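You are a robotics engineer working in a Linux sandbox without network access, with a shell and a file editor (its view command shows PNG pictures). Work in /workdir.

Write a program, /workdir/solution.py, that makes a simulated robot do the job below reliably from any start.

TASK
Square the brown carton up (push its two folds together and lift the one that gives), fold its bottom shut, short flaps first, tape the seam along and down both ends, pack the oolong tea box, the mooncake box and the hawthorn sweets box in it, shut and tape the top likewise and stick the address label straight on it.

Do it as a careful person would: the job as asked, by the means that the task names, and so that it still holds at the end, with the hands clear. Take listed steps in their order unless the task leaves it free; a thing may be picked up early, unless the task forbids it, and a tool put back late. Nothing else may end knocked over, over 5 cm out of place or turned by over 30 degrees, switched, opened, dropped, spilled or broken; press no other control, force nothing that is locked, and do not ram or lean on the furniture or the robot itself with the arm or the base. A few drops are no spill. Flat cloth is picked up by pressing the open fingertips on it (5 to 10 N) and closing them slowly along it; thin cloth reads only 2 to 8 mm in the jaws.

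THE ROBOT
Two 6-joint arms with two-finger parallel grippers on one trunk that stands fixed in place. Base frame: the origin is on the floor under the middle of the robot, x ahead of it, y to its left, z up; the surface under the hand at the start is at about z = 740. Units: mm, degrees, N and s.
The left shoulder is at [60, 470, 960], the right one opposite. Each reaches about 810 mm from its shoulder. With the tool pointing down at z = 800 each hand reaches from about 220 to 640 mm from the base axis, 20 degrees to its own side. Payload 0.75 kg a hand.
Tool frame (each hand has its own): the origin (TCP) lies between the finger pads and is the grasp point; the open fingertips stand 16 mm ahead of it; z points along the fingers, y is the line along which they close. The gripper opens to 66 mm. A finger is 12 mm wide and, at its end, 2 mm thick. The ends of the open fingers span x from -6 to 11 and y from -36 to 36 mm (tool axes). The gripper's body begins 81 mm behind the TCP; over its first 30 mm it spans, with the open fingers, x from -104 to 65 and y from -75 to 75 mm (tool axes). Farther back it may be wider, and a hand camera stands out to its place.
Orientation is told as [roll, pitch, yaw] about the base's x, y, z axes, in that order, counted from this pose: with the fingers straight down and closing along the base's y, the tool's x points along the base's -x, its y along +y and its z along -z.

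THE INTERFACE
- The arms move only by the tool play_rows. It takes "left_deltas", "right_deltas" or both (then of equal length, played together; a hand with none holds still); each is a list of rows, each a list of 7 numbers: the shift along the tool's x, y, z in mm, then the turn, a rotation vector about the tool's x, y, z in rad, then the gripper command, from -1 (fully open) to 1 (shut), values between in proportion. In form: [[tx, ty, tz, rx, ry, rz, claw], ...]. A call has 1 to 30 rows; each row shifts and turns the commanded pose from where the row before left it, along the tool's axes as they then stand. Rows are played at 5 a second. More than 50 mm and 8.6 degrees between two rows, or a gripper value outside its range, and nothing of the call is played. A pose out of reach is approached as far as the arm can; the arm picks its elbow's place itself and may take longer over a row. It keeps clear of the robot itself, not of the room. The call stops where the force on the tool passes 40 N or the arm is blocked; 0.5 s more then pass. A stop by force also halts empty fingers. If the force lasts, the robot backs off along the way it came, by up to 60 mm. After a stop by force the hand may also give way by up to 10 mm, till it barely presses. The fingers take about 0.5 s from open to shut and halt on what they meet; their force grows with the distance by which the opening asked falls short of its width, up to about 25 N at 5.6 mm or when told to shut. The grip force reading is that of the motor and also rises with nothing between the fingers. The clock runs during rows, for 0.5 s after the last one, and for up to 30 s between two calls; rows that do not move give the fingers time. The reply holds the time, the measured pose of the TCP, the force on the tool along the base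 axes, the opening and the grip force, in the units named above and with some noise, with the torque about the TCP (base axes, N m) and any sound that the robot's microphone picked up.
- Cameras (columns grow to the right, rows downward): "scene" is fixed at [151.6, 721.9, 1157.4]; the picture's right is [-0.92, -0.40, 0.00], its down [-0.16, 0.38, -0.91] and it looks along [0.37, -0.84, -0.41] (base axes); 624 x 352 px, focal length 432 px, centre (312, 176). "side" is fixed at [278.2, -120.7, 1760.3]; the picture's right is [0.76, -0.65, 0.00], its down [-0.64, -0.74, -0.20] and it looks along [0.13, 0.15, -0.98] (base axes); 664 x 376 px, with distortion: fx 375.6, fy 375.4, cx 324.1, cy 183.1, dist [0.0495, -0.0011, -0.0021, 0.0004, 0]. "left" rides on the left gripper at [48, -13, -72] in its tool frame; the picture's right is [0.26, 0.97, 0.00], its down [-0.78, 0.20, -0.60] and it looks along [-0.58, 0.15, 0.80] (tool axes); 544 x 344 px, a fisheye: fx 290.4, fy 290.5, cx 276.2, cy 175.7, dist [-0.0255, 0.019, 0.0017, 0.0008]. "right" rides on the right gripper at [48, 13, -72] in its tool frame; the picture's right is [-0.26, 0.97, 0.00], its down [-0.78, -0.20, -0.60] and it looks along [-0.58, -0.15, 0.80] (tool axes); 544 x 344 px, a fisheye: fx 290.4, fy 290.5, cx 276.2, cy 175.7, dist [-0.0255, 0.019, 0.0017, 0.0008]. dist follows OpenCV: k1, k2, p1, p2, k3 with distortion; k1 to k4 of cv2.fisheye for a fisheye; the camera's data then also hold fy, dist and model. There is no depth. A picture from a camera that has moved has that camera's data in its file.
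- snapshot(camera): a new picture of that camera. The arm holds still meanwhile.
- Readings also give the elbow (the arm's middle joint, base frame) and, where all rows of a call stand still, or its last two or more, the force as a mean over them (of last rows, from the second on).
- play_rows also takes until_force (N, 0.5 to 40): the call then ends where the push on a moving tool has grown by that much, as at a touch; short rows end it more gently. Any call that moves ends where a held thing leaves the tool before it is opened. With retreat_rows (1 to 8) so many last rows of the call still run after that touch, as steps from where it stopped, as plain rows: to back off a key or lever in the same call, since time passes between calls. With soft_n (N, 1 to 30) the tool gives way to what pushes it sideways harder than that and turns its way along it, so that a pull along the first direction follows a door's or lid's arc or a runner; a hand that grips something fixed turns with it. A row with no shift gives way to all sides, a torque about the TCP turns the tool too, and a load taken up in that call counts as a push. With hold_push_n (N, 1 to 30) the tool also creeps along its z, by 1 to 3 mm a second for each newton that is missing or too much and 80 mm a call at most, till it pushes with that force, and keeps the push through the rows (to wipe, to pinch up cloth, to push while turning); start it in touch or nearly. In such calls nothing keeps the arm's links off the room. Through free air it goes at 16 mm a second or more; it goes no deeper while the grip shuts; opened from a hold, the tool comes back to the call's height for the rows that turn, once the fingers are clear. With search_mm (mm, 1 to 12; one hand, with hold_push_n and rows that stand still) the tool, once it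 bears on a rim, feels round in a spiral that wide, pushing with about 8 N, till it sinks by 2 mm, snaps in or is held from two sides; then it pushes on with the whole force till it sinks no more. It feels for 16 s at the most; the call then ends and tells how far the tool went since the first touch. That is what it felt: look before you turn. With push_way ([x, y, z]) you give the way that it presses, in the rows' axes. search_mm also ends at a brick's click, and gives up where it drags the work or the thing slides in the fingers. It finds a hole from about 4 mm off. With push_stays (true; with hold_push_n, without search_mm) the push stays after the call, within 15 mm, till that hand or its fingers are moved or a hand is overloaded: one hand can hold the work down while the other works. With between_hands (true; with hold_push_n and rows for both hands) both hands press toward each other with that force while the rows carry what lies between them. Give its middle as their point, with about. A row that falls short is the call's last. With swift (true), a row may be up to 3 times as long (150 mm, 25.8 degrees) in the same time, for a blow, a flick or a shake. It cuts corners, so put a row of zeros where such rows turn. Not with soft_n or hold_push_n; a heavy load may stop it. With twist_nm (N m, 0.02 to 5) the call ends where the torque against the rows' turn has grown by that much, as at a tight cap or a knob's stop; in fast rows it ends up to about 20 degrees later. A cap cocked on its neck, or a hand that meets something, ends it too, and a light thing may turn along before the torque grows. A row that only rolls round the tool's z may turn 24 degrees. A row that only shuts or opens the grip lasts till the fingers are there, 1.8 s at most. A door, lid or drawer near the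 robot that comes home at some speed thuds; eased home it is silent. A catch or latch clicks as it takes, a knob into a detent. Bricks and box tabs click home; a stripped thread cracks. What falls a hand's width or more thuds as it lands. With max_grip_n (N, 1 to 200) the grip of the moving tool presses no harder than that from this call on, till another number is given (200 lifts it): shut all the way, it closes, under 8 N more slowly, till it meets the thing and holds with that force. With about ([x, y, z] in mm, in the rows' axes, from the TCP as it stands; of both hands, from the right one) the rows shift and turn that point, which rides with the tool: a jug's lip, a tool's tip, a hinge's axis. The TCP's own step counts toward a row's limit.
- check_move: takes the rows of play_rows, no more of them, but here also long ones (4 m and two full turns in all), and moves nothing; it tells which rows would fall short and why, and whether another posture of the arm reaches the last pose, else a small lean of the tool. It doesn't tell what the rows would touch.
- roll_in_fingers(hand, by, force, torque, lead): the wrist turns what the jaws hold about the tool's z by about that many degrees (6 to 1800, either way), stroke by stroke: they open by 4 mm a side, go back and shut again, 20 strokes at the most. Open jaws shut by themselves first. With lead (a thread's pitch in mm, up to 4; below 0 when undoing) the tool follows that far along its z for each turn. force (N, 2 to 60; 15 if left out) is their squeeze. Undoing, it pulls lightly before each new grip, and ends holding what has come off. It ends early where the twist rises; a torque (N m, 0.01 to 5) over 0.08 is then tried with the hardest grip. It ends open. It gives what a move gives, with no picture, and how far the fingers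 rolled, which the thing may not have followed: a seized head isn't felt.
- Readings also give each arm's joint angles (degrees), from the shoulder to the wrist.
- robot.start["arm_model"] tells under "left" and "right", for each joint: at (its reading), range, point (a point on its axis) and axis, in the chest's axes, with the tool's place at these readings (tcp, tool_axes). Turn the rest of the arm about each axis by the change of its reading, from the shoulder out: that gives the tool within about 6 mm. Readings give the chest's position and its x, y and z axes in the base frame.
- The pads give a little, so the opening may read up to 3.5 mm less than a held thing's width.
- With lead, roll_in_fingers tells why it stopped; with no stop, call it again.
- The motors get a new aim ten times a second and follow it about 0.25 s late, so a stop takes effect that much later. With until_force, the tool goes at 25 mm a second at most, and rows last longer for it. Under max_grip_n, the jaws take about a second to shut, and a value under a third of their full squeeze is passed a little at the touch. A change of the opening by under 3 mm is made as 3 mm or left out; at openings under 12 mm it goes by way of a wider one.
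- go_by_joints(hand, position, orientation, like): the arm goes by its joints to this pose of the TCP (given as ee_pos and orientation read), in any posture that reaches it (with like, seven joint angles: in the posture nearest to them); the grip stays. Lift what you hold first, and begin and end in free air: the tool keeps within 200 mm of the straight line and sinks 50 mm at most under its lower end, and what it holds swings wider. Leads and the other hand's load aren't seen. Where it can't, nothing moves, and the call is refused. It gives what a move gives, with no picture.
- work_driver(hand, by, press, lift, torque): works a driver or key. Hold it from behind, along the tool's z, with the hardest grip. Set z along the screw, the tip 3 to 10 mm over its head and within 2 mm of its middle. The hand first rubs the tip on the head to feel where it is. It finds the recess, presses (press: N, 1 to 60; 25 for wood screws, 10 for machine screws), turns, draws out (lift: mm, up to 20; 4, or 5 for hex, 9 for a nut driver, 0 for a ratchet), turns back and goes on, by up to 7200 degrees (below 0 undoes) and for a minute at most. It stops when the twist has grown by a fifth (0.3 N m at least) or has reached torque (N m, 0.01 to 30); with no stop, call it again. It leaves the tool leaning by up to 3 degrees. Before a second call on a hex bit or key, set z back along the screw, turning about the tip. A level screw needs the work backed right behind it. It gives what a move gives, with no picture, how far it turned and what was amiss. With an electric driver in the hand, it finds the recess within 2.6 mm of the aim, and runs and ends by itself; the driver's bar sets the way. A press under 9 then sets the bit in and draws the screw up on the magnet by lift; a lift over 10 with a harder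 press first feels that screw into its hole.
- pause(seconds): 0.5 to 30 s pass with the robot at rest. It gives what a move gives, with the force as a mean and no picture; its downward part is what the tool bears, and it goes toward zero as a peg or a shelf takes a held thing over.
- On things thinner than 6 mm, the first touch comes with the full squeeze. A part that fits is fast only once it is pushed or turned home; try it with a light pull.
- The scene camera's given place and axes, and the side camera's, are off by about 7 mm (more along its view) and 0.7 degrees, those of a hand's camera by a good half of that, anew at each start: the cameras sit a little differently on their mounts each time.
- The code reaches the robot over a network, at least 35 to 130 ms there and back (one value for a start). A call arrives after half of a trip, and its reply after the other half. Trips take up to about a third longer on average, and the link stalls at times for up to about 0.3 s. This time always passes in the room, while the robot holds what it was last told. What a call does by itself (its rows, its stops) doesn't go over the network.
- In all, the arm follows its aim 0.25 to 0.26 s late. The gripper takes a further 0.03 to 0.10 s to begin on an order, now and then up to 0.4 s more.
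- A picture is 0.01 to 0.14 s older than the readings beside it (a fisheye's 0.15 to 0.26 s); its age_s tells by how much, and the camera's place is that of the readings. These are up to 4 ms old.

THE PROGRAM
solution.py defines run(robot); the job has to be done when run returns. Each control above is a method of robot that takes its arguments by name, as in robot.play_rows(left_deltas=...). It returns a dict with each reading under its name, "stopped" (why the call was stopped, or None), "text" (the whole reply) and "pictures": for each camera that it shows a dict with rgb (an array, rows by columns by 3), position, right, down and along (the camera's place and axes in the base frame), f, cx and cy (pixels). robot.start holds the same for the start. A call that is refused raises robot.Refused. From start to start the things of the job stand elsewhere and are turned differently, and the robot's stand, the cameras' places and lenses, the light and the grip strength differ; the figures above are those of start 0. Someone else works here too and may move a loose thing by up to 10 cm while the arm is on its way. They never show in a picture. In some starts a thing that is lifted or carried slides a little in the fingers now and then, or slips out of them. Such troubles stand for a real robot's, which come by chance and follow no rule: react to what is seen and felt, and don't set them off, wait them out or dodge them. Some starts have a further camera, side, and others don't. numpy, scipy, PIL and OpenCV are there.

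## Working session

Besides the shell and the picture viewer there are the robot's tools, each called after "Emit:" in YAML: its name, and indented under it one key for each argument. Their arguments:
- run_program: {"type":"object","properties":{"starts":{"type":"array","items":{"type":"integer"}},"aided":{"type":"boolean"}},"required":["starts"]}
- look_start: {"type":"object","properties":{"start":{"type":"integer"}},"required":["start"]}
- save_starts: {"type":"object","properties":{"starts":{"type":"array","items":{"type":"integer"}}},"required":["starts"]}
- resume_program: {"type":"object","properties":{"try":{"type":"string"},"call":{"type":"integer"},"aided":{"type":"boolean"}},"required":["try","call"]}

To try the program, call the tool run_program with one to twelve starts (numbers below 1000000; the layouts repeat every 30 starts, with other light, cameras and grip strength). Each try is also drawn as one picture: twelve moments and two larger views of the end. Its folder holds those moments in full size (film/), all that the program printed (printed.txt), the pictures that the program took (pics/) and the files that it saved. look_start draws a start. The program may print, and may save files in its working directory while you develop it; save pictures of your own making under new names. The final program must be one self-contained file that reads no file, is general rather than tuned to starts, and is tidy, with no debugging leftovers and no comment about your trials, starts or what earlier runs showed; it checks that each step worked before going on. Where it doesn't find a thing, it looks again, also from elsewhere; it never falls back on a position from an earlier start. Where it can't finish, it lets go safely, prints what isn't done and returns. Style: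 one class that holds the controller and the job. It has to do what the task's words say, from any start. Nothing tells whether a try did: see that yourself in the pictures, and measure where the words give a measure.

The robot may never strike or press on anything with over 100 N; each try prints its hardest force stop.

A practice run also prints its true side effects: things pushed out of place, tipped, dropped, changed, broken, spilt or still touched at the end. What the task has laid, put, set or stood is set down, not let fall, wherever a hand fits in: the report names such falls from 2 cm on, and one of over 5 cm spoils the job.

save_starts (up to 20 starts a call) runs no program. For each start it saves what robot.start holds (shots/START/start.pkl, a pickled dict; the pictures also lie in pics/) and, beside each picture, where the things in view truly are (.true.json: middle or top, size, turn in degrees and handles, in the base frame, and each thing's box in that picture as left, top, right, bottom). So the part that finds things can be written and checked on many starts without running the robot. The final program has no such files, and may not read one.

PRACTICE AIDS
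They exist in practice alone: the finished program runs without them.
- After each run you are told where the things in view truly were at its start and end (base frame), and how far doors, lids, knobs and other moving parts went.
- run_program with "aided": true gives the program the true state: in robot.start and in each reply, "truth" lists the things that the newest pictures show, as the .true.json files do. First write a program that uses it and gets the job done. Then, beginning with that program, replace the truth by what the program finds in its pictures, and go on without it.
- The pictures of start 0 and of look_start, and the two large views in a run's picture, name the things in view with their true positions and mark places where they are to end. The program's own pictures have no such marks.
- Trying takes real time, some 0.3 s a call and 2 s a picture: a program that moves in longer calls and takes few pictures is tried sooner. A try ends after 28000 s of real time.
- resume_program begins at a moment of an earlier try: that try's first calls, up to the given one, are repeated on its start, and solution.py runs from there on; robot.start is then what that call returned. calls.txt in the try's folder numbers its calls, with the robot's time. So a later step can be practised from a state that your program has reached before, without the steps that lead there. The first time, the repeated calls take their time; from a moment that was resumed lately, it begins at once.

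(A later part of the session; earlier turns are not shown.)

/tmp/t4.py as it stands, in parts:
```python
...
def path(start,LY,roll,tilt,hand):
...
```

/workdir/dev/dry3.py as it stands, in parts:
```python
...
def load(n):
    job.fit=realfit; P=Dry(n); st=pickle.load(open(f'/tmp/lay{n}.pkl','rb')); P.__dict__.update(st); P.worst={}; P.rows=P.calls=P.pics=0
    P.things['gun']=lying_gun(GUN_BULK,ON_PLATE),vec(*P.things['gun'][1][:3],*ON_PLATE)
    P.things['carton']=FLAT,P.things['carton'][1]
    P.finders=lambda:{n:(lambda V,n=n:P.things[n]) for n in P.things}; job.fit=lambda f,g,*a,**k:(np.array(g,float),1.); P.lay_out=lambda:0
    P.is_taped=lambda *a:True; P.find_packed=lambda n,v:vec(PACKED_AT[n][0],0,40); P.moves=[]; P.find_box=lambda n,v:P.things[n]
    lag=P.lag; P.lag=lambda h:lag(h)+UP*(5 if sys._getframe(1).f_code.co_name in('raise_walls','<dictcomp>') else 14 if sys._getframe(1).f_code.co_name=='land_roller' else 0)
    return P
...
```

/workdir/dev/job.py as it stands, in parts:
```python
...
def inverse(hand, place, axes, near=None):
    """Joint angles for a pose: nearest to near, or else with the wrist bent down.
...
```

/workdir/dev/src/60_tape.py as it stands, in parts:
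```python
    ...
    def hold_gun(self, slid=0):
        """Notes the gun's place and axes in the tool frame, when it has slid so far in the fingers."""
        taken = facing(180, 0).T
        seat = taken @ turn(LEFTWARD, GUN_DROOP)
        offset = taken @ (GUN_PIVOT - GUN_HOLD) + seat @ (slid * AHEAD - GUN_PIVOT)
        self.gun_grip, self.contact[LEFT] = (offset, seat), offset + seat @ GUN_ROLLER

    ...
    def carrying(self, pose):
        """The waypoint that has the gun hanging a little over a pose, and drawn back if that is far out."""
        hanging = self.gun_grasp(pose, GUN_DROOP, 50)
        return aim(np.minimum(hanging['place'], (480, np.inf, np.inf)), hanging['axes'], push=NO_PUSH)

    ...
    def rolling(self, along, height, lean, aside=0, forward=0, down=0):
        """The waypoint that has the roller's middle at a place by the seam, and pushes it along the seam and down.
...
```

```bash
cd /workdir; cat dev/dry.py dev/dry2.py; cat dev/s.sh dev/p.sh; cat dev/tl.py
```

```text
"""kinematic dry run: python3 dev/dry.py START | run_dir call"""
import sys,os,pickle,runpy,json,glob; sys.path.insert(0,'/workdir/dev')
import lib; from lib import *
class Fake:
    Refused=RuntimeError
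    def __init__(s,start,st=None):
        s.start=pickle.load(open(f'/workdir/shots/{start%30}/start.pkl','rb'))
        T={t['name']:t for f in glob.glob(f'/workdir/shots/{start%30}/pics/*.true.json') for t in json.load(open(f))['things']}
        s.start['truth']=list(T.values())
        if st: s.start.update(st['r']); s.start['truth']=[]
        s.r=dict(s.start); s.P={h:(st['cmd'][h] if st else pose(s.r,h)) for h in SH}; s.q={h:readq(s.r,h) for h in SH}
    def out(s):
        for h in SH: s.r[h+'_ee_pos']=list(s.P[h][0]); s.r[h+'_orientation']=list(torpy(s.P[h][1])); s.r[h+'_joint angles']=tolike(s.q[h],h)
        s.r['text']=''; s.r['stopped']=None; return dict(s.r)
    def play_rows(s,**kw):
        for h in SH:
            low=1e9
            for row in kw.get(h+'_deltas',[]):
                p,Q=s.P[h]; s.P[h]=(p+Q@row[:3],Q@Rot.from_rotvec(row[3:6]).as_matrix()); s.q[h]=iknear(h,*s.P[h],s.q[h])
                X=s.P[h][0]+BODY@s.P[h][1].T; low=min(low,X[:,2].min()-740,np.maximum(X[:,0]-SHELF[0],X[:,2]-SHELF[1]).min())
            if low<12: print('   DRY low clearance',h,round(low))
        return s.out()
    def go_by_joints(s,hand,position,orientation,like=None):
        s.P[hand]=(np.array(position),rpy(*orientation)); s.q[hand]=iknear(hand,*s.P[hand],readq({hand+'_joint angles':like},hand) if like else s.q[hand]); return s.out()
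    def pause(s,seconds): return s.out()
    def snapshot(s,camera): return dict(pictures=s.start['pictures'])
box=lambda a,b,c:[[x,y,z] for x in a for y in b for z in c]
BODY=np.array(box((-22,22),(-75,75),(-81,-112))+box((45,65),(-25,25),(-82,-103))+box((-65,-120),(-30,30),(-110,-150))+box((-35,35),(-35,35),(-150,-235)),float)
SHELF=(195,835)
st=None
if len(sys.argv)>2:
    fs=sorted(glob.glob('/workdir/dev/st/*'),key=os.path.getmtime,reverse=True)
    st=next(x for x in (pickle.load(open(f,'rb')) for f in fs) if x['n']==int(sys.argv[2]) and 'r' in x)
lib.Bot.save=lambda s:None; lib.Bot.show=lambda s,*a:None; lib.Bot.ang=lambda s:None; lib.DRY=True
os.chdir('/tmp'); runpy.run_path('/workdir/solution.py')['run'](Fake(int(sys.argv[1]),st)); print('dry ok')
"""kinematic dry run of the real program on saved start pictures: python3 dev/dry2.py first_step last_step starts..."""
import sys,pickle,copy; sys.path.insert(0,'/workdir/dev')
from wrap import *
def arm(h,q,w=40):
    e,wr,_,_,Q=links(h,q); p=wr+200*Q[:,2]; t=np.linspace(0,1,9)[:,None]
    P=hand_points(w); P=np.concatenate([P,corners((-22,0,22),(-75,-56,56,75),(-81,-96,-112)),corners((-65,-92,-120),(-30,0,30),(-110,-130,-150))]); mid=np.concatenate([corners((0,),(-50,0,50),(-97,)),corners((-92,),(0,),(-130,)),corners((0,),(0,),(-30,-60,-130,-170,-210))])
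    X=np.concatenate([p+P@Q.T,p+mid@Q.T,e+(wr-e)*t,SHOULDER[h]+(e-SHOULDER[h])*t]); return X,np.r_[np.zeros(len(P)),22,22,22,28,15,25,35,35,38,np.full(18,38)]
class Dry(Packer):
    dry=True
    def __init__(s,n):
        st=pickle.load(open(f'/workdir/shots/{n}/start.pkl','rb')); s.rows=0; s.calls=0; s.pics=0; s.worst={}; s.n=n
        class R:
            start=st; Refused=KeyError; n=0; truth={}
            def snapshot(r,camera): return dict(pictures=st['pictures'])
            def play_rows(r,**k):
                s.calls+=1; rows=next(v for a,v in k.items() if 'deltas' in a); s.rows+=len(rows)+3
                for a,v in k.items():
                    if 'deltas' in a:
                        v=np.array(v); assert norm(v[:,:3]).max()<50 and np.degrees(norm(v[:,3:6]).max())<8.6,(norm(v[:,:3]).max(),np.degrees(norm(v[:,3:6]).max()))
                s.check(); return dict(st,stopped=None,text='heard: rip snap')
            def go_by_joints(r,**k):
                h=k['hand']; s.track[h]=[dict(s.goal[h],**aim(*forward(h,q)),q=q) for q in np.linspace(s.goal[h]['q'],np.delete(k['like'],2)*JOINT_SENSE[h],12)]; w=s.worst.get('q6',(99,'','')); s.check(); s.worst['q6']=w
                s.calls+=1; s.rows+=10; return dict(st,stopped=None,text='')
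            def pause(r,seconds): s.rows+=5*seconds; return dict(st,stopped=None,text='')
        s.ready=False; s.track={h:[] for h in HANDS}; super().__init__(R()); s.V=Packer.look(s,*HANDS,*s.fixed_cameras); s.ready=True; s.step=''
    def joints(s,h): return s.goal[h]['q'] if s.ready else super().joints(h)
    def row_to(s,h,g): s.track[h].append(g); return super().row_to(h,g)
    def note(s,k,v,info=''):
        if v<s.worst.get(k,(1e9,))[0]: s.worst[k]=(v,s.step,info)
    def check(s):
        fn=['%s:%d'%(f.name,f.lineno) for f in traceback.extract_stack() if f.filename.endswith('job.py') and f.name not in('move','go')][-2:]; s.step='.'.join(fn)
        rel=None if s.furniture is None else s.relief('carton',*BOXES,*(['gun'] if 'gun' in s.step or 'tape' in s.step else []),*(['feeder'] if 'label' in s.step else []))
        for i in range(max(map(len,s.track.values()))):
            G={h:s.track[h][i] if s.track[h] else s.goal[h] for h in HANDS}; B={h:arm(h,G[h]['q'],33*(1-G[h]['claw'])) for h in HANDS}
            if getattr(s,'gun_grip',None) is not None:
                p,Q=s.gun_grip; X=np.concatenate([corners(np.linspace(-150,-30,9),(-19,),(0,)),corners((35.5,),(8,),(-20,0,20)).repeat(16,0)+50*np.array([heading(a) for a in np.arange(48)*22.5]),np.array([(x,np.interp(x,(-27,150),(-26,-57)),z) for x in range(-27,151,12) for z in(-25,)]),corners((141,),(-50,),(-20,0,20))])
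                B[LEFT]=(np.vstack([B[LEFT][0],G[LEFT]['place']+(p+X@Q.T)@G[LEFT]['axes'].T]),np.r_[B[LEFT][1],np.full(9,17),np.full(48+15,5),np.full(3,11)])
            D=norm(B[LEFT][0][:,None]-B[RIGHT][0])-B[LEFT][1][:,None]-B[RIGHT][1]; s.note('arms',D.min(),tuple(map(int,np.unravel_index(D.argmin(),D.shape))))
            for h in HANDS:
                if not s.track[h]: continue
                s.note('joint',joint_margin(G[h]['q']),(h[0],G[h]['q'].round())); s.note('q6',abs(G[h]['q'][4]),h[0])
                if rel is not None:
                    X,r=B[h]; H=lookup(rel,cells(X),0); c=np.where((H>0)|(np.arange(len(X))>19),X[:,2]-r-TABLE-H,99); s.note('room',c.min(),(h[0],int(c.argmin()),X[c.argmin()].round()))
        s.track={h:[] for h in HANDS}
    def calibrate(s):
        from pnp import truepose
        from lay import truth
        T=truth(s.n); fl=s.find_flat(s.V); gun=T.get('red tape gun')
        if gun: g=vec(*gun['centre'][:2],gun['yaw'])
        else: g=search([(GUN_HANDLE, share(s.V, 44, (RED,))), (GUN_HUB, share(s.V, 54, (RED,))),(GUN_ROLL, share(s.V, 50, (RED, TAPE, YELLOW)))],range(0,360,6),PLAN[...,1]>200)[0]
        L=T['address label']; s.things={'carton':fl,'gun':(lying_gun(GUN_BULK,ON_PLATE),vec(*g,*ON_PLATE)),'feeder':(np.concatenate([LABEL,FEEDER]),vec(*L['centre'][:2],wrap(L['yaw']+90,180))),**{n:(box_shape(BOXES[n][1]),vec(*T[n]['centre'][:2],T[n]['yaw'])) for n in BOXES}}
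        s.finders=lambda:{n:(lambda V,n=n:s.things[n]) for n in s.things}; s.find_flat=lambda V:s.things['carton']; job.fit=lambda f,g,*a,**k:(np.array(g,float),1.)
        s.adjust=lambda *a:1; super().calibrate(); return s.V
    def look(s,*c): s.pics+=len(c) or 4; return s.V
    def holds(s,*a): return True
    def draw_box(s,n):
        d=s.drag; T={}; s.drag=lambda t,f:(T.update(t),d(t,f)); super().draw_box(n); del s.drag; t=list(T.values())[0]; s.things[n][1][:2]+=(t[1]-t[0])[:2]; s.moves.append('draw')
    def slide(s,path): super().slide(path); s.things['carton']=(FLAT,path[-1]); s.paths.append(path)
    def shift_box(s,n,z): b=s.things[n][1]; super().shift_box(n,z); s.moves.append(n[:3])
realfit=job.fit
def picture(P,start):
    im=np.dstack([255-np.minimum(P.furniture,120)*1.5]*3).astype(np.uint8); im[P.table_top]=(200,255,200)
    for T,c in((start,(255,0,0)),(P.things,(0,0,255))):
        for s,p in T.values(): cv2.polylines(im,list(np.int32(cells(placed(s,p)))),True,c)
    for path in P.paths:
        for p in path: cv2.polylines(im,[np.int32(cells(placed(block((-170,170),(-121,121),(0,1))[4],p)))],True,(0,160,160))
    im=im[::-1,::-1][20:,30:-10].copy(); cv2.putText(im,str(P.n),(2,14),0,.5,(0,0,0)); return im
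def report(P,tag):
    print(tag,'t=%d calls %d pics %d'%(P.rows/5,P.calls,P.pics),*['%s %.0f'%(k,v[0])+(' <%s %s>'%v[1:] if v[0]<{'arms':20,'joint':3,'q6':7,'room':8}[k] else '') for k,v in sorted(P.worst.items())]); P.worst={}
if __name__=='__main__':
    ims=[]
    for n in map(int,sys.argv[1:]) if sys.argv[1:] else range(30):
        job.fit=realfit; P=Dry(n); start={}; P.paths=[]; P.moves=[]
        try:
            P.survey(); start=dict(P.things); P.lay_out()
        except RuntimeError as e: print('FAIL',e)
        report(P,'%2d moves %d%s slides %d end %s'%(n,len(P.moves),'D'*P.moves.count('draw'),len(P.paths),P.things['carton'][1].round())); ims.append(picture(P,start))
        P.robot=None; pickle.dump({k:v for k,v in P.__dict__.items() if not callable(v) and k not in('V','robot')},open(f'/tmp/lay{n}.pkl','wb'))
    ims+=[ims[0]*0]*(-len(ims)%6); cv2.imwrite('/workdir/v/m.png',np.vstack([np.hstack(ims[i:i+6]) for i in range(0,len(ims),6)]))
#!/bin/bash
# summary of the last N runs: s.sh N
for d in $(ls -d /workdir/runs/* | tail -${1:-1}); do echo "--- $(basename $d)"; grep -E "^(FAIL|NOT YET|GAVE|CRASH|While|Not done|== call|  File|[A-Za-z]+Error)|!!" $d/printed.txt | grep -v "\['heard: [rip, snap]*'\]" | sed -E 's/== call ([0-9]+) t=([0-9]+) (.*)/[\1 \3]/; s/ the / /g; s/  +/ /g' | cut -c1-${2:-230} | awk '/^\[/{printf "%s ",$0; n=1; next}{if(n)print ""; n=0; print}END{print ""}'; done
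#!/bin/bash
# compact print of the last run: p.sh [first [last]]
f=$(ls -d /workdir/runs/* | tail -1)/printed.txt; [ -n "$RUN" ] && f=$(ls -d /workdir/runs/$RUN /workdir/runs/$RUN* 2>/dev/null | head -1)/printed.txt
python3 - "$f" "${1:-0}" "${2:-9999}" <<'P'
import sys,re
L=open(sys.argv[1]).read().replace('\n      T ','  T ').split('\n'); n=0; last=[]
for l in L:
    m=re.search(r'(?:#|== call )(\d+)',l)
    if m: n=int(m.group(1))
    if '  T ' in l:
        a,*ts=l.split('  T '); l=' T '.join([a]+[t for t in ts if t not in last]); last=ts
    if l.strip() and int(sys.argv[2])<=n<=int(sys.argv[3]): print(re.sub(r'  +',' ',l.replace('-0 ','0 '))[:260])
P
import glob,re,sys
for f in sorted(glob.glob('/workdir/runs/*/printed.txt'))[-int(sys.argv[1]):]:
    out=[]; heard=''; name=f.split('/')[-2]
    for l in open(f).read().split('\n'):
        if 'gauge_gun' in l and 'fit' in l:
            if out: print(name,' '.join(out))
            v=re.findall(r'-?\d+\.?\d*',l.split('gauge_gun')[1]); out=['z%s r%s |'%(v[2],v[4])]; heard=''
        if 'heard' in l: heard+='r'*len(re.findall(r'\brip\b',l))+'S'*('snap' in l)
        m=re.search(r'T roller \[(.*?)\] believed \[(.*?)\]',l)
        if m:
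            a,b=[[float(x) for x in m.group(i).split()] for i in (1,2)]
            out.append('%s(%d,%d)%+d/%+d'%(heard,a[0],a[2],a[1],b[1])); heard=''
    if out: print(name,' '.join(out))
```

```bash
cd /workdir; time python3 dev/dry3.py 4 2>&1 | cut -c1-220 | head -40
```

```text
0 shut and tap t=244 calls 85 pics 27 arms -27 <lay_tape:1621.travel:747 (177, 144)> joint 1 <return_gun:1651.travel:747 ('l', array([ 13.,  17.,  90.,   0.,  73., 174.]))> q6 20 room -49 <release:1004.bear:710 ('l', 0, 
1 shut and tap t=233 calls 83 pics 27 arms 6 <tape_seam:1590.tape_runs:1546 (238, 1)> joint 4 q6 20 room -49 <release:1004.bear:710 ('l', 0, array([432., 450., 749.]))>
2 shut and tap t=233 calls 83 pics 27 arms 6 <tape_seam:1590.tape_runs:1546 (238, 1)> joint 4 q6 20 room -49 <release:1004.bear:710 ('l', 0, array([412., 427., 749.]))>
3 shut and tap t=235 calls 83 pics 27 arms 6 <tape_seam:1590.tape_runs:1546 (238, 1)> joint 4 q6 20 room -49 <release:1004.bear:710 ('l', 0, array([528., 436., 749.]))>
4 shut and tap t=231 calls 83 pics 27 arms 6 <tape_seam:1590.tape_runs:1546 (238, 1)> joint 21 q6 20 room -49 <release:1004.bear:710 ('l', 0, array([360., 386., 749.]))>
5 shut and tap t=234 calls 83 pics 27 arms 6 <tape_seam:1590.tape_runs:1546 (238, 1)> joint 4 q6 20 room -49 <release:1004.bear:710 ('l', 0, array([433., 370., 749.]))>
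6 shut and tap t=242 calls 85 pics 27 arms -18 <lay_tape:1621.travel:747 (178, 141)> joint 4 q6 20 room -49 <release:1004.bear:710 ('l', 0, array([415., 453., 749.]))>
7 shut and tap t=233 calls 83 pics 27 arms 6 <tape_seam:1590.tape_runs:1546 (238, 1)> joint 21 q6 20 room -49 <release:1004.bear:710 ('l', 0, array([381., 336., 749.]))>
8 shut and tap t=232 calls 83 pics 27 arms 6 <tape_seam:1590.tape_runs:1546 (238, 1)> joint 15 q6 20 room -49 <release:1004.bear:710 ('l', 0, array([396., 375., 749.]))>
9 shut and tap t=241 calls 85 pics 27 arms -18 <lay_tape:1621.travel:747 (178, 141)> joint 4 q6 20 room -49 <release:1004.bear:710 ('l', 0, array([411., 450., 749.]))>
10 shut and tap t=231 calls 83 pics 27 arms 6 <tape_seam:1590.tape_runs:1546 (238, 1)> joint 21 q6 20 room -49 <release:1004.bear:710 ('l', 0, array([425., 428., 749.]))>
11 shut and tap t=234 calls 83 pics 27 arms 6 <tape_seam:1590.tape_runs:1546 (238, 1)> joint 10 q6 20 room -49 <release:1004.bear:710 ('l', 0, array([492., 408., 749.]))>
12 square the c t=49 calls 13 pics 4 arms 113 joint 31 q6 31 room 6 <square:1180.raise_walls:1238 ('l', 50, array([420., 280., 804.]))>
12 shut and tap t=233 calls 83 pics 27 arms 6 <tape_seam:1590.tape_runs:1546 (238, 1)> joint 12 q6 20 room -49 <release:1004.bear:710 ('l', 0, array([395., 301., 749.]))>
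13 shut and tap t=231 calls 83 pics 27 arms 6 <tape_seam:1590.tape_runs:1546 (238, 1)> joint 12 q6 20 room -49 <release:1004.bear:710 ('l', 0, array([392., 408., 749.]))>
14 shut and tap t=235 calls 83 pics 27 arms 6 <tape_seam:1590.tape_runs:1546 (238, 1)> joint 4 q6 20 room -49 <release:1004.bear:710 ('l', 0, array([502., 354., 749.]))>
15 shut and tap t=232 calls 83 pics 27 arms 6 <tape_seam:1590.tape_runs:1546 (238, 1)> joint 21 q6 20 room -49 <release:1004.bear:710 ('l', 0, array([513., 335., 749.]))>
16 shut and tap t=232 calls 83 pics 27 arms 6 <tape_seam:1590.tape_runs:1546 (238, 1)> joint 21 q6 20 room -49 <release:1004.bear:710 ('l', 0, array([388., 354., 749.]))>
17 shut and tap t=233 calls 83 pics 27 arms 6 <tape_seam:1590.tape_runs:1546 (238, 1)> joint 4 q6 20 room -49 <release:1004.bear:710 ('l', 0, array([379., 461., 749.]))>
18 shut and tap t=233 calls 83 pics 27 arms 6 <tape_seam:1590.tape_runs:1546 (238, 1)> joint 19 q6 20 room -49 <release:1004.bear:710 ('l', 0, array([497., 391., 749.]))>
19 shut and tap t=232 calls 83 pics 27 arms 6 <tape_seam:1590.tape_runs:1546 (238, 1)> joint 20 q6 20 room -49 <release:1004.bear:710 ('l', 0, array([415., 360., 749.]))>
20 shut and tap t=239 calls 84 pics 27 arms -11 <lay_tape:1621.travel:747 (178, 141)> joint 20 q6 20 room -49 <release:1004.bear:710 ('l', 0, array([443., 481., 749.]))>
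21 shut and tap t=233 calls 83 pics 27 arms 6 <tape_seam:1590.tape_runs:1546 (238, 1)> joint 21 q6 20 room -49 <release:1004.bear:710 ('l', 0, array([371., 317., 749.]))>
22 shut and tap t=232 calls 83 pics 27 arms 6 <tape_seam:1590.tape_runs:1546 (238, 1)> joint 21 q6 20 room -49 <release:1004.bear:710 ('l', 0, array([472., 386., 749.]))>
23 shut and tap t=243 calls 85 pics 27 arms -18 <lay_tape:1621.travel:747 (178, 141)> joint 4 q6 20 room -49 <release:1004.bear:710 ('l', 0, array([419., 450., 749.]))>
24 shut and tap t=234 calls 83 pics 27 arms 6 <tape_seam:1590.tape_runs:1546 (238, 1)> joint 7 q6 20 room -49 <release:1004.bear:710 ('l', 0, array([479., 409., 749.]))>
25 square the c t=50 calls 13 pics 4 arms 113 joint 23 q6 14 room 4 <square:1180.raise_walls:1238 ('l', 46, array([402., 364., 802.]))>
25 stand it on  t=68 calls 22 pics 8 arms 182 joint 22 q6 27 room 8 <stand_up:1268 ('l', 20, array([183.,  97., 843.]))>
25 shut and tap t=231 calls 83 pics 27 arms 6 <tape_seam:1590.tape_runs:1546 (238, 1)> joint 19 q6 20 room -49 <release:1004.bear:710 ('l', 0, array([373., 372., 749.]))>
26 shut and tap t=231 calls 83 pics 27 arms 6 <tape_seam:1590.tape_runs:1546 (238, 1)> joint 18 q6 20 room -49 <release:1004.bear:710 ('l', 0, array([404., 442., 749.]))>
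27 shut and tap t=233 calls 83 pics 27 arms 6 <tape_seam:1590.tape_runs:1546 (238, 1)> joint 11 q6 20 room -49 <release:1004.bear:710 ('l', 0, array([442., 408., 749.]))>
28 shut and tap t=231 calls 83 pics 27 arms 6 <tape_seam:1590.tape_runs:1546 (238, 1)> joint 21 q6 20 room -49 <release:1004.bear:710 ('l', 0, array([416., 422., 749.]))>
29 shut and tap t=232 calls 83 pics 27 arms 6 <tape_seam:1590.tape_runs:1546 (238, 1)> joint 18 q6 20 room -49 <release:1004.bear:710 ('l', 0, array([374., 390., 749.]))>
real	1m1.101s
user	0m59.632s
sys	0m1.236s
```

```bash
cd /workdir; cat > /tmp/a.py <<'E'
import sys; sys.path.insert(0,'/workdir/dev')
from dry3 import *
for n in range(30):
    P=load(n); P.level=ON_FLAPS; P.things['carton']=(FLAT,vec(*WORK_POSE,90,90,90,90)); P.hold_gun()
    g=P.things['gun'][1]; w=P.carrying(g); q=inverse(LEFT,w['place'],w['axes'])
    print(n,g[:3].round(),w['place'].round(),q.round())
for lv in (ON_FLAPS,ON_BOTTOM):
  P.level=lv
  for a in [(-50,35,0,130),(-132,30,0,70),(-132,-66,-5),(0,10,7),(190,40,25)]:
    w=P.rolling(*a); print(a,w['place'].round(),inverse(LEFT,w['place'],w['axes']).round(), w['axes'][:,2].round(2))
E
python3 /tmp/a.py; grep -n "gauge" -A22 dev/src_105/60_tape.py | head -90
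```

```text
0 [564. 396. 348.] [480. 371. 941.] [ 13.  17.  90.  -0.  73. 174.]
1 [488. 468.   0.] [480. 449. 941.] [   3.   15.   93.   -0.   72. -171.]
2 [468. 444.   0.] [480. 425. 941.] [   6.   15.   93.   -0.   72. -171.]
3 [585. 451.  -3.] [480. 430. 941.] [   5.   15.   93.   -0.   72. -170.]
4 [404. 424.  24.] [439. 419. 941.] [   8.    8.  103.   -0.   69. -148.]
5 [490. 383.  -4.] [480. 362. 941.] [  14.   17.   90.   -0.   73. -170.]
6 [472. 464. 354.] [480. 442. 941.] [  4.  15.  93.  -0.  72. 171.]
7 [432. 364.  12.] [465. 352. 941.] [  16.   15.   93.   -0.   72. -152.]
8 [448. 400.   9.] [480. 386. 941.] [  11.   16.   91.   -0.   73. -160.]
9 [468. 460. 354.] [480. 438. 941.] [  4.  15.  93.  -0.  72. 171.]
10 [467. 468.  27.] [480. 464. 941.] [   1.   15.   93.   -0.   72. -152.]
11 [544. 434.  10.] [480. 420. 941.] [   7.   15.   93.   -0.   72. -163.]
12 [452. 312. 354.] [479. 290. 941.] [  23.   22.   83.   -0.   75. -163.]
13 [444. 434.  10.] [476. 420. 941.] [   7.   15.   94.   -0.   72. -163.]
14 [560. 360. 348.] [480. 335. 941.] [  18.   19.   88.   -0.   74. -168.]
15 [560. 368.  18.] [480. 359. 941.] [  15.   17.   89.   -0.   73. -147.]
16 [437. 385.  15.] [470. 374. 941.] [  13.   15.   93.   -0.   72. -152.]
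17 [432. 484.   6.] [463. 468. 941.] [   0.   12.   98.   -0.   70. -171.]
18 [544. 424.  18.] [480. 415. 941.] [   7.   16.   92.   -0.   72. -155.]
19 [465. 389.  13.] [480. 377. 941.] [  12.   17.   91.   -0.   73. -155.]
20 [500. 468. 330.] [480. 437. 941.] [  5.  15.  93.  -0.  72. 155.]
21 [424. 340.   6.] [455. 324. 941.] [  20.   15.   93.   -0.   72. -154.]
22 [516. 424.  24.] [480. 419. 941.] [   7.   15.   92.   -0.   72. -149.]
23 [476. 460. 354.] [480. 438. 941.] [  4.  15.  93.  -0.  72. 171.]
24 [532. 432.   6.] [480. 416. 941.] [   7.   15.   92.   -0.   72. -167.]
25 [424. 400.  12.] [457. 388. 941.] [  12.   12.   97.   -0.   71. -156.]
26 [448. 480.  24.] [480. 475. 941.] [  -1.   15.   93.   -0.   72. -157.]
27 [494. 434.  10.] [480. 420. 941.] [   7.   15.   93.   -0.   72. -163.]
28 [460. 460.  24.] [480. 455. 941.] [   2.   15.   93.   -0.   72. -154.]
29 [424. 420.  14.] [457. 409. 941.] [   9.   12.   98.   -0.   70. -157.]
(-50, 35, 0, 130) [ 218.   61. 1145.] [ 79.  -8.  93. -28.  59.  42.] [ 0.5 -0.5 -0.7]
(-132, 30, 0, 70) [ 199.  -35. 1140.] [ 84.  10.  72. -30.  65.  45.] [ 0.5 -0.5 -0.7]
(-132, -66, -5) [ 238.  -96. 1040.] [ 82.  26.  68. -35.  56.  48.] [ 0.5 -0.4 -0.7]
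(0, 10, 7) [ 363.   23. 1122.] [57.  8. 79. -6. 49. 18.] [ 0.4 -0.6 -0.7]
(190, 40, 25) [ 542.  200. 1145.] [ 17.  17.  64.  39.  68. -22.] [ 0.3 -0.7 -0.7]
(-50, 35, 0, 130) [ 218.   61. 1078.] [ 79.  -7. 106. -33.  48.  50.] [ 0.5 -0.5 -0.7]
(-132, 30, 0, 70) [ 199.  -35. 1073.] [ 84.  10.  85. -34.  54.  53.] [ 0.5 -0.5 -0.7]
(-132, -66, -5) [238. -96. 973.] [ 82.  28.  77. -41.  47.  57.] [ 0.5 -0.4 -0.7]
(0, 10, 7) [ 363.   23. 1055.] [57.  9. 91. -7. 36. 20.] [ 0.4 -0.6 -0.7]
(190, 40, 25) [ 542.  200. 1078.] [ 17.  17.  77.  44.  58. -31.] [ 0.3 -0.7 -0.7]
55:    def gauge_gun(self):
56-        """Shows the gun's hub aslant to the scene camera, to measure how the gun sits in the fingers."""
57-        self.travel({LEFT: self.gun_aim(vec(340, 240, TABLE + 170), turn(UP, 75) @ gun_axes(0))}, rest=2)
58-        place, axes = self.pose(LEFT)
59-
60-        def shape_of(values):
61-            offset, seat = self.seat_gun(values)
62-            return place + (offset + GUN_HUB @ seat.T) @ axes.T
63-
64-        values, support = fit(shape_of, np.zeros(6), (4, 2, 4, 2, 4, .5), self.look('scene'), (RED,), (40, 20, 8, 3))
65-        if support > .5:
66-            self.hold_gun(*self.seat_gun(np.clip(values, -8, 8) * (.4, 0, .5, 0, 1, 0)))
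67-
68-    def rolling(self, along, height, lean, aside=0, forward=0, down=0):
69-        """The waypoint that has the roller's middle at a place by the seam, and pushes it along the seam and down.
70-
71-        Under load the gun swings to the left in the fingers, most of all on the far end.
72-        """
73-        pose = self.things['carton'][1]
74-        body = turn(UP, pose[2])
75-        aside += self.tape_aside + np.interp(along, (-110, -86, 92, 110), (-10, -12, -14, -22))
76-        roller = placed(vec(along, aside, self.level + ON_BOTTOM + height), pose)
77-        return self.gun_aim(roller, body @ gun_axes(lean), body @ vec(forward, 0, -down))
--
141:        self.gauge_gun()
142-        width = self.width(LEFT)
143-        self.travel({LEFT: self.rolling(-50, 35, 0, 130)})
144-        self.go({LEFT: [self.rolling(-132, 30, 0, 70), self.rolling(-132, 0, -3, 30)]})
145-        self.tape_near_end()
146-        first = self.land_roller(width)
147-        self.go({RIGHT: [self.astride(HOLD_AT, 0, 15), self.beside(HOLD_AT, 0, 15), self.beside(0, 0, 15)]})
148-        self.go({RIGHT: [self.beside(0, 0), self.beside(0, 15)]}, CREEP)
149-        self.tape_seam(first)
150-        self.go({RIGHT: [self.beside(0, 0, 15), self.beside(-55, 0, 15), self.astride(-70, 0, 15)]})
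151-        self.go({RIGHT: [self.astride(-70, 0), self.astride(-70, 15)]}, CREEP)
152-        self.tape_far_end()
153-        self.go({LEFT: [self.rolling(190, 40, 25)], RIGHT: [self.astride(-70, 0, 90)]})
154-
155-    def beside(self, along, force, lift=0):
156-        """The waypoint of the right hand beside the gun's way, where it keeps the tape from dragging the carton."""
157-        pose = self.things['carton'][1]
158-        axes = facing(pose[2] + np.interp(along, (0, HOLD_AT), (75, 42)), 45)
159-        return tip_aim(placed(vec(along, -61, self.level + ON_BOTTOM + lift), pose), axes, opening(30), -force * UP, 1)
160-
161-    def return_gun(self):
162-        """Lays the gun down where it lay, roller first."""
163-        hanging = self.gun_grasp(self.gun_home, GUN_DROOP, 35)
```

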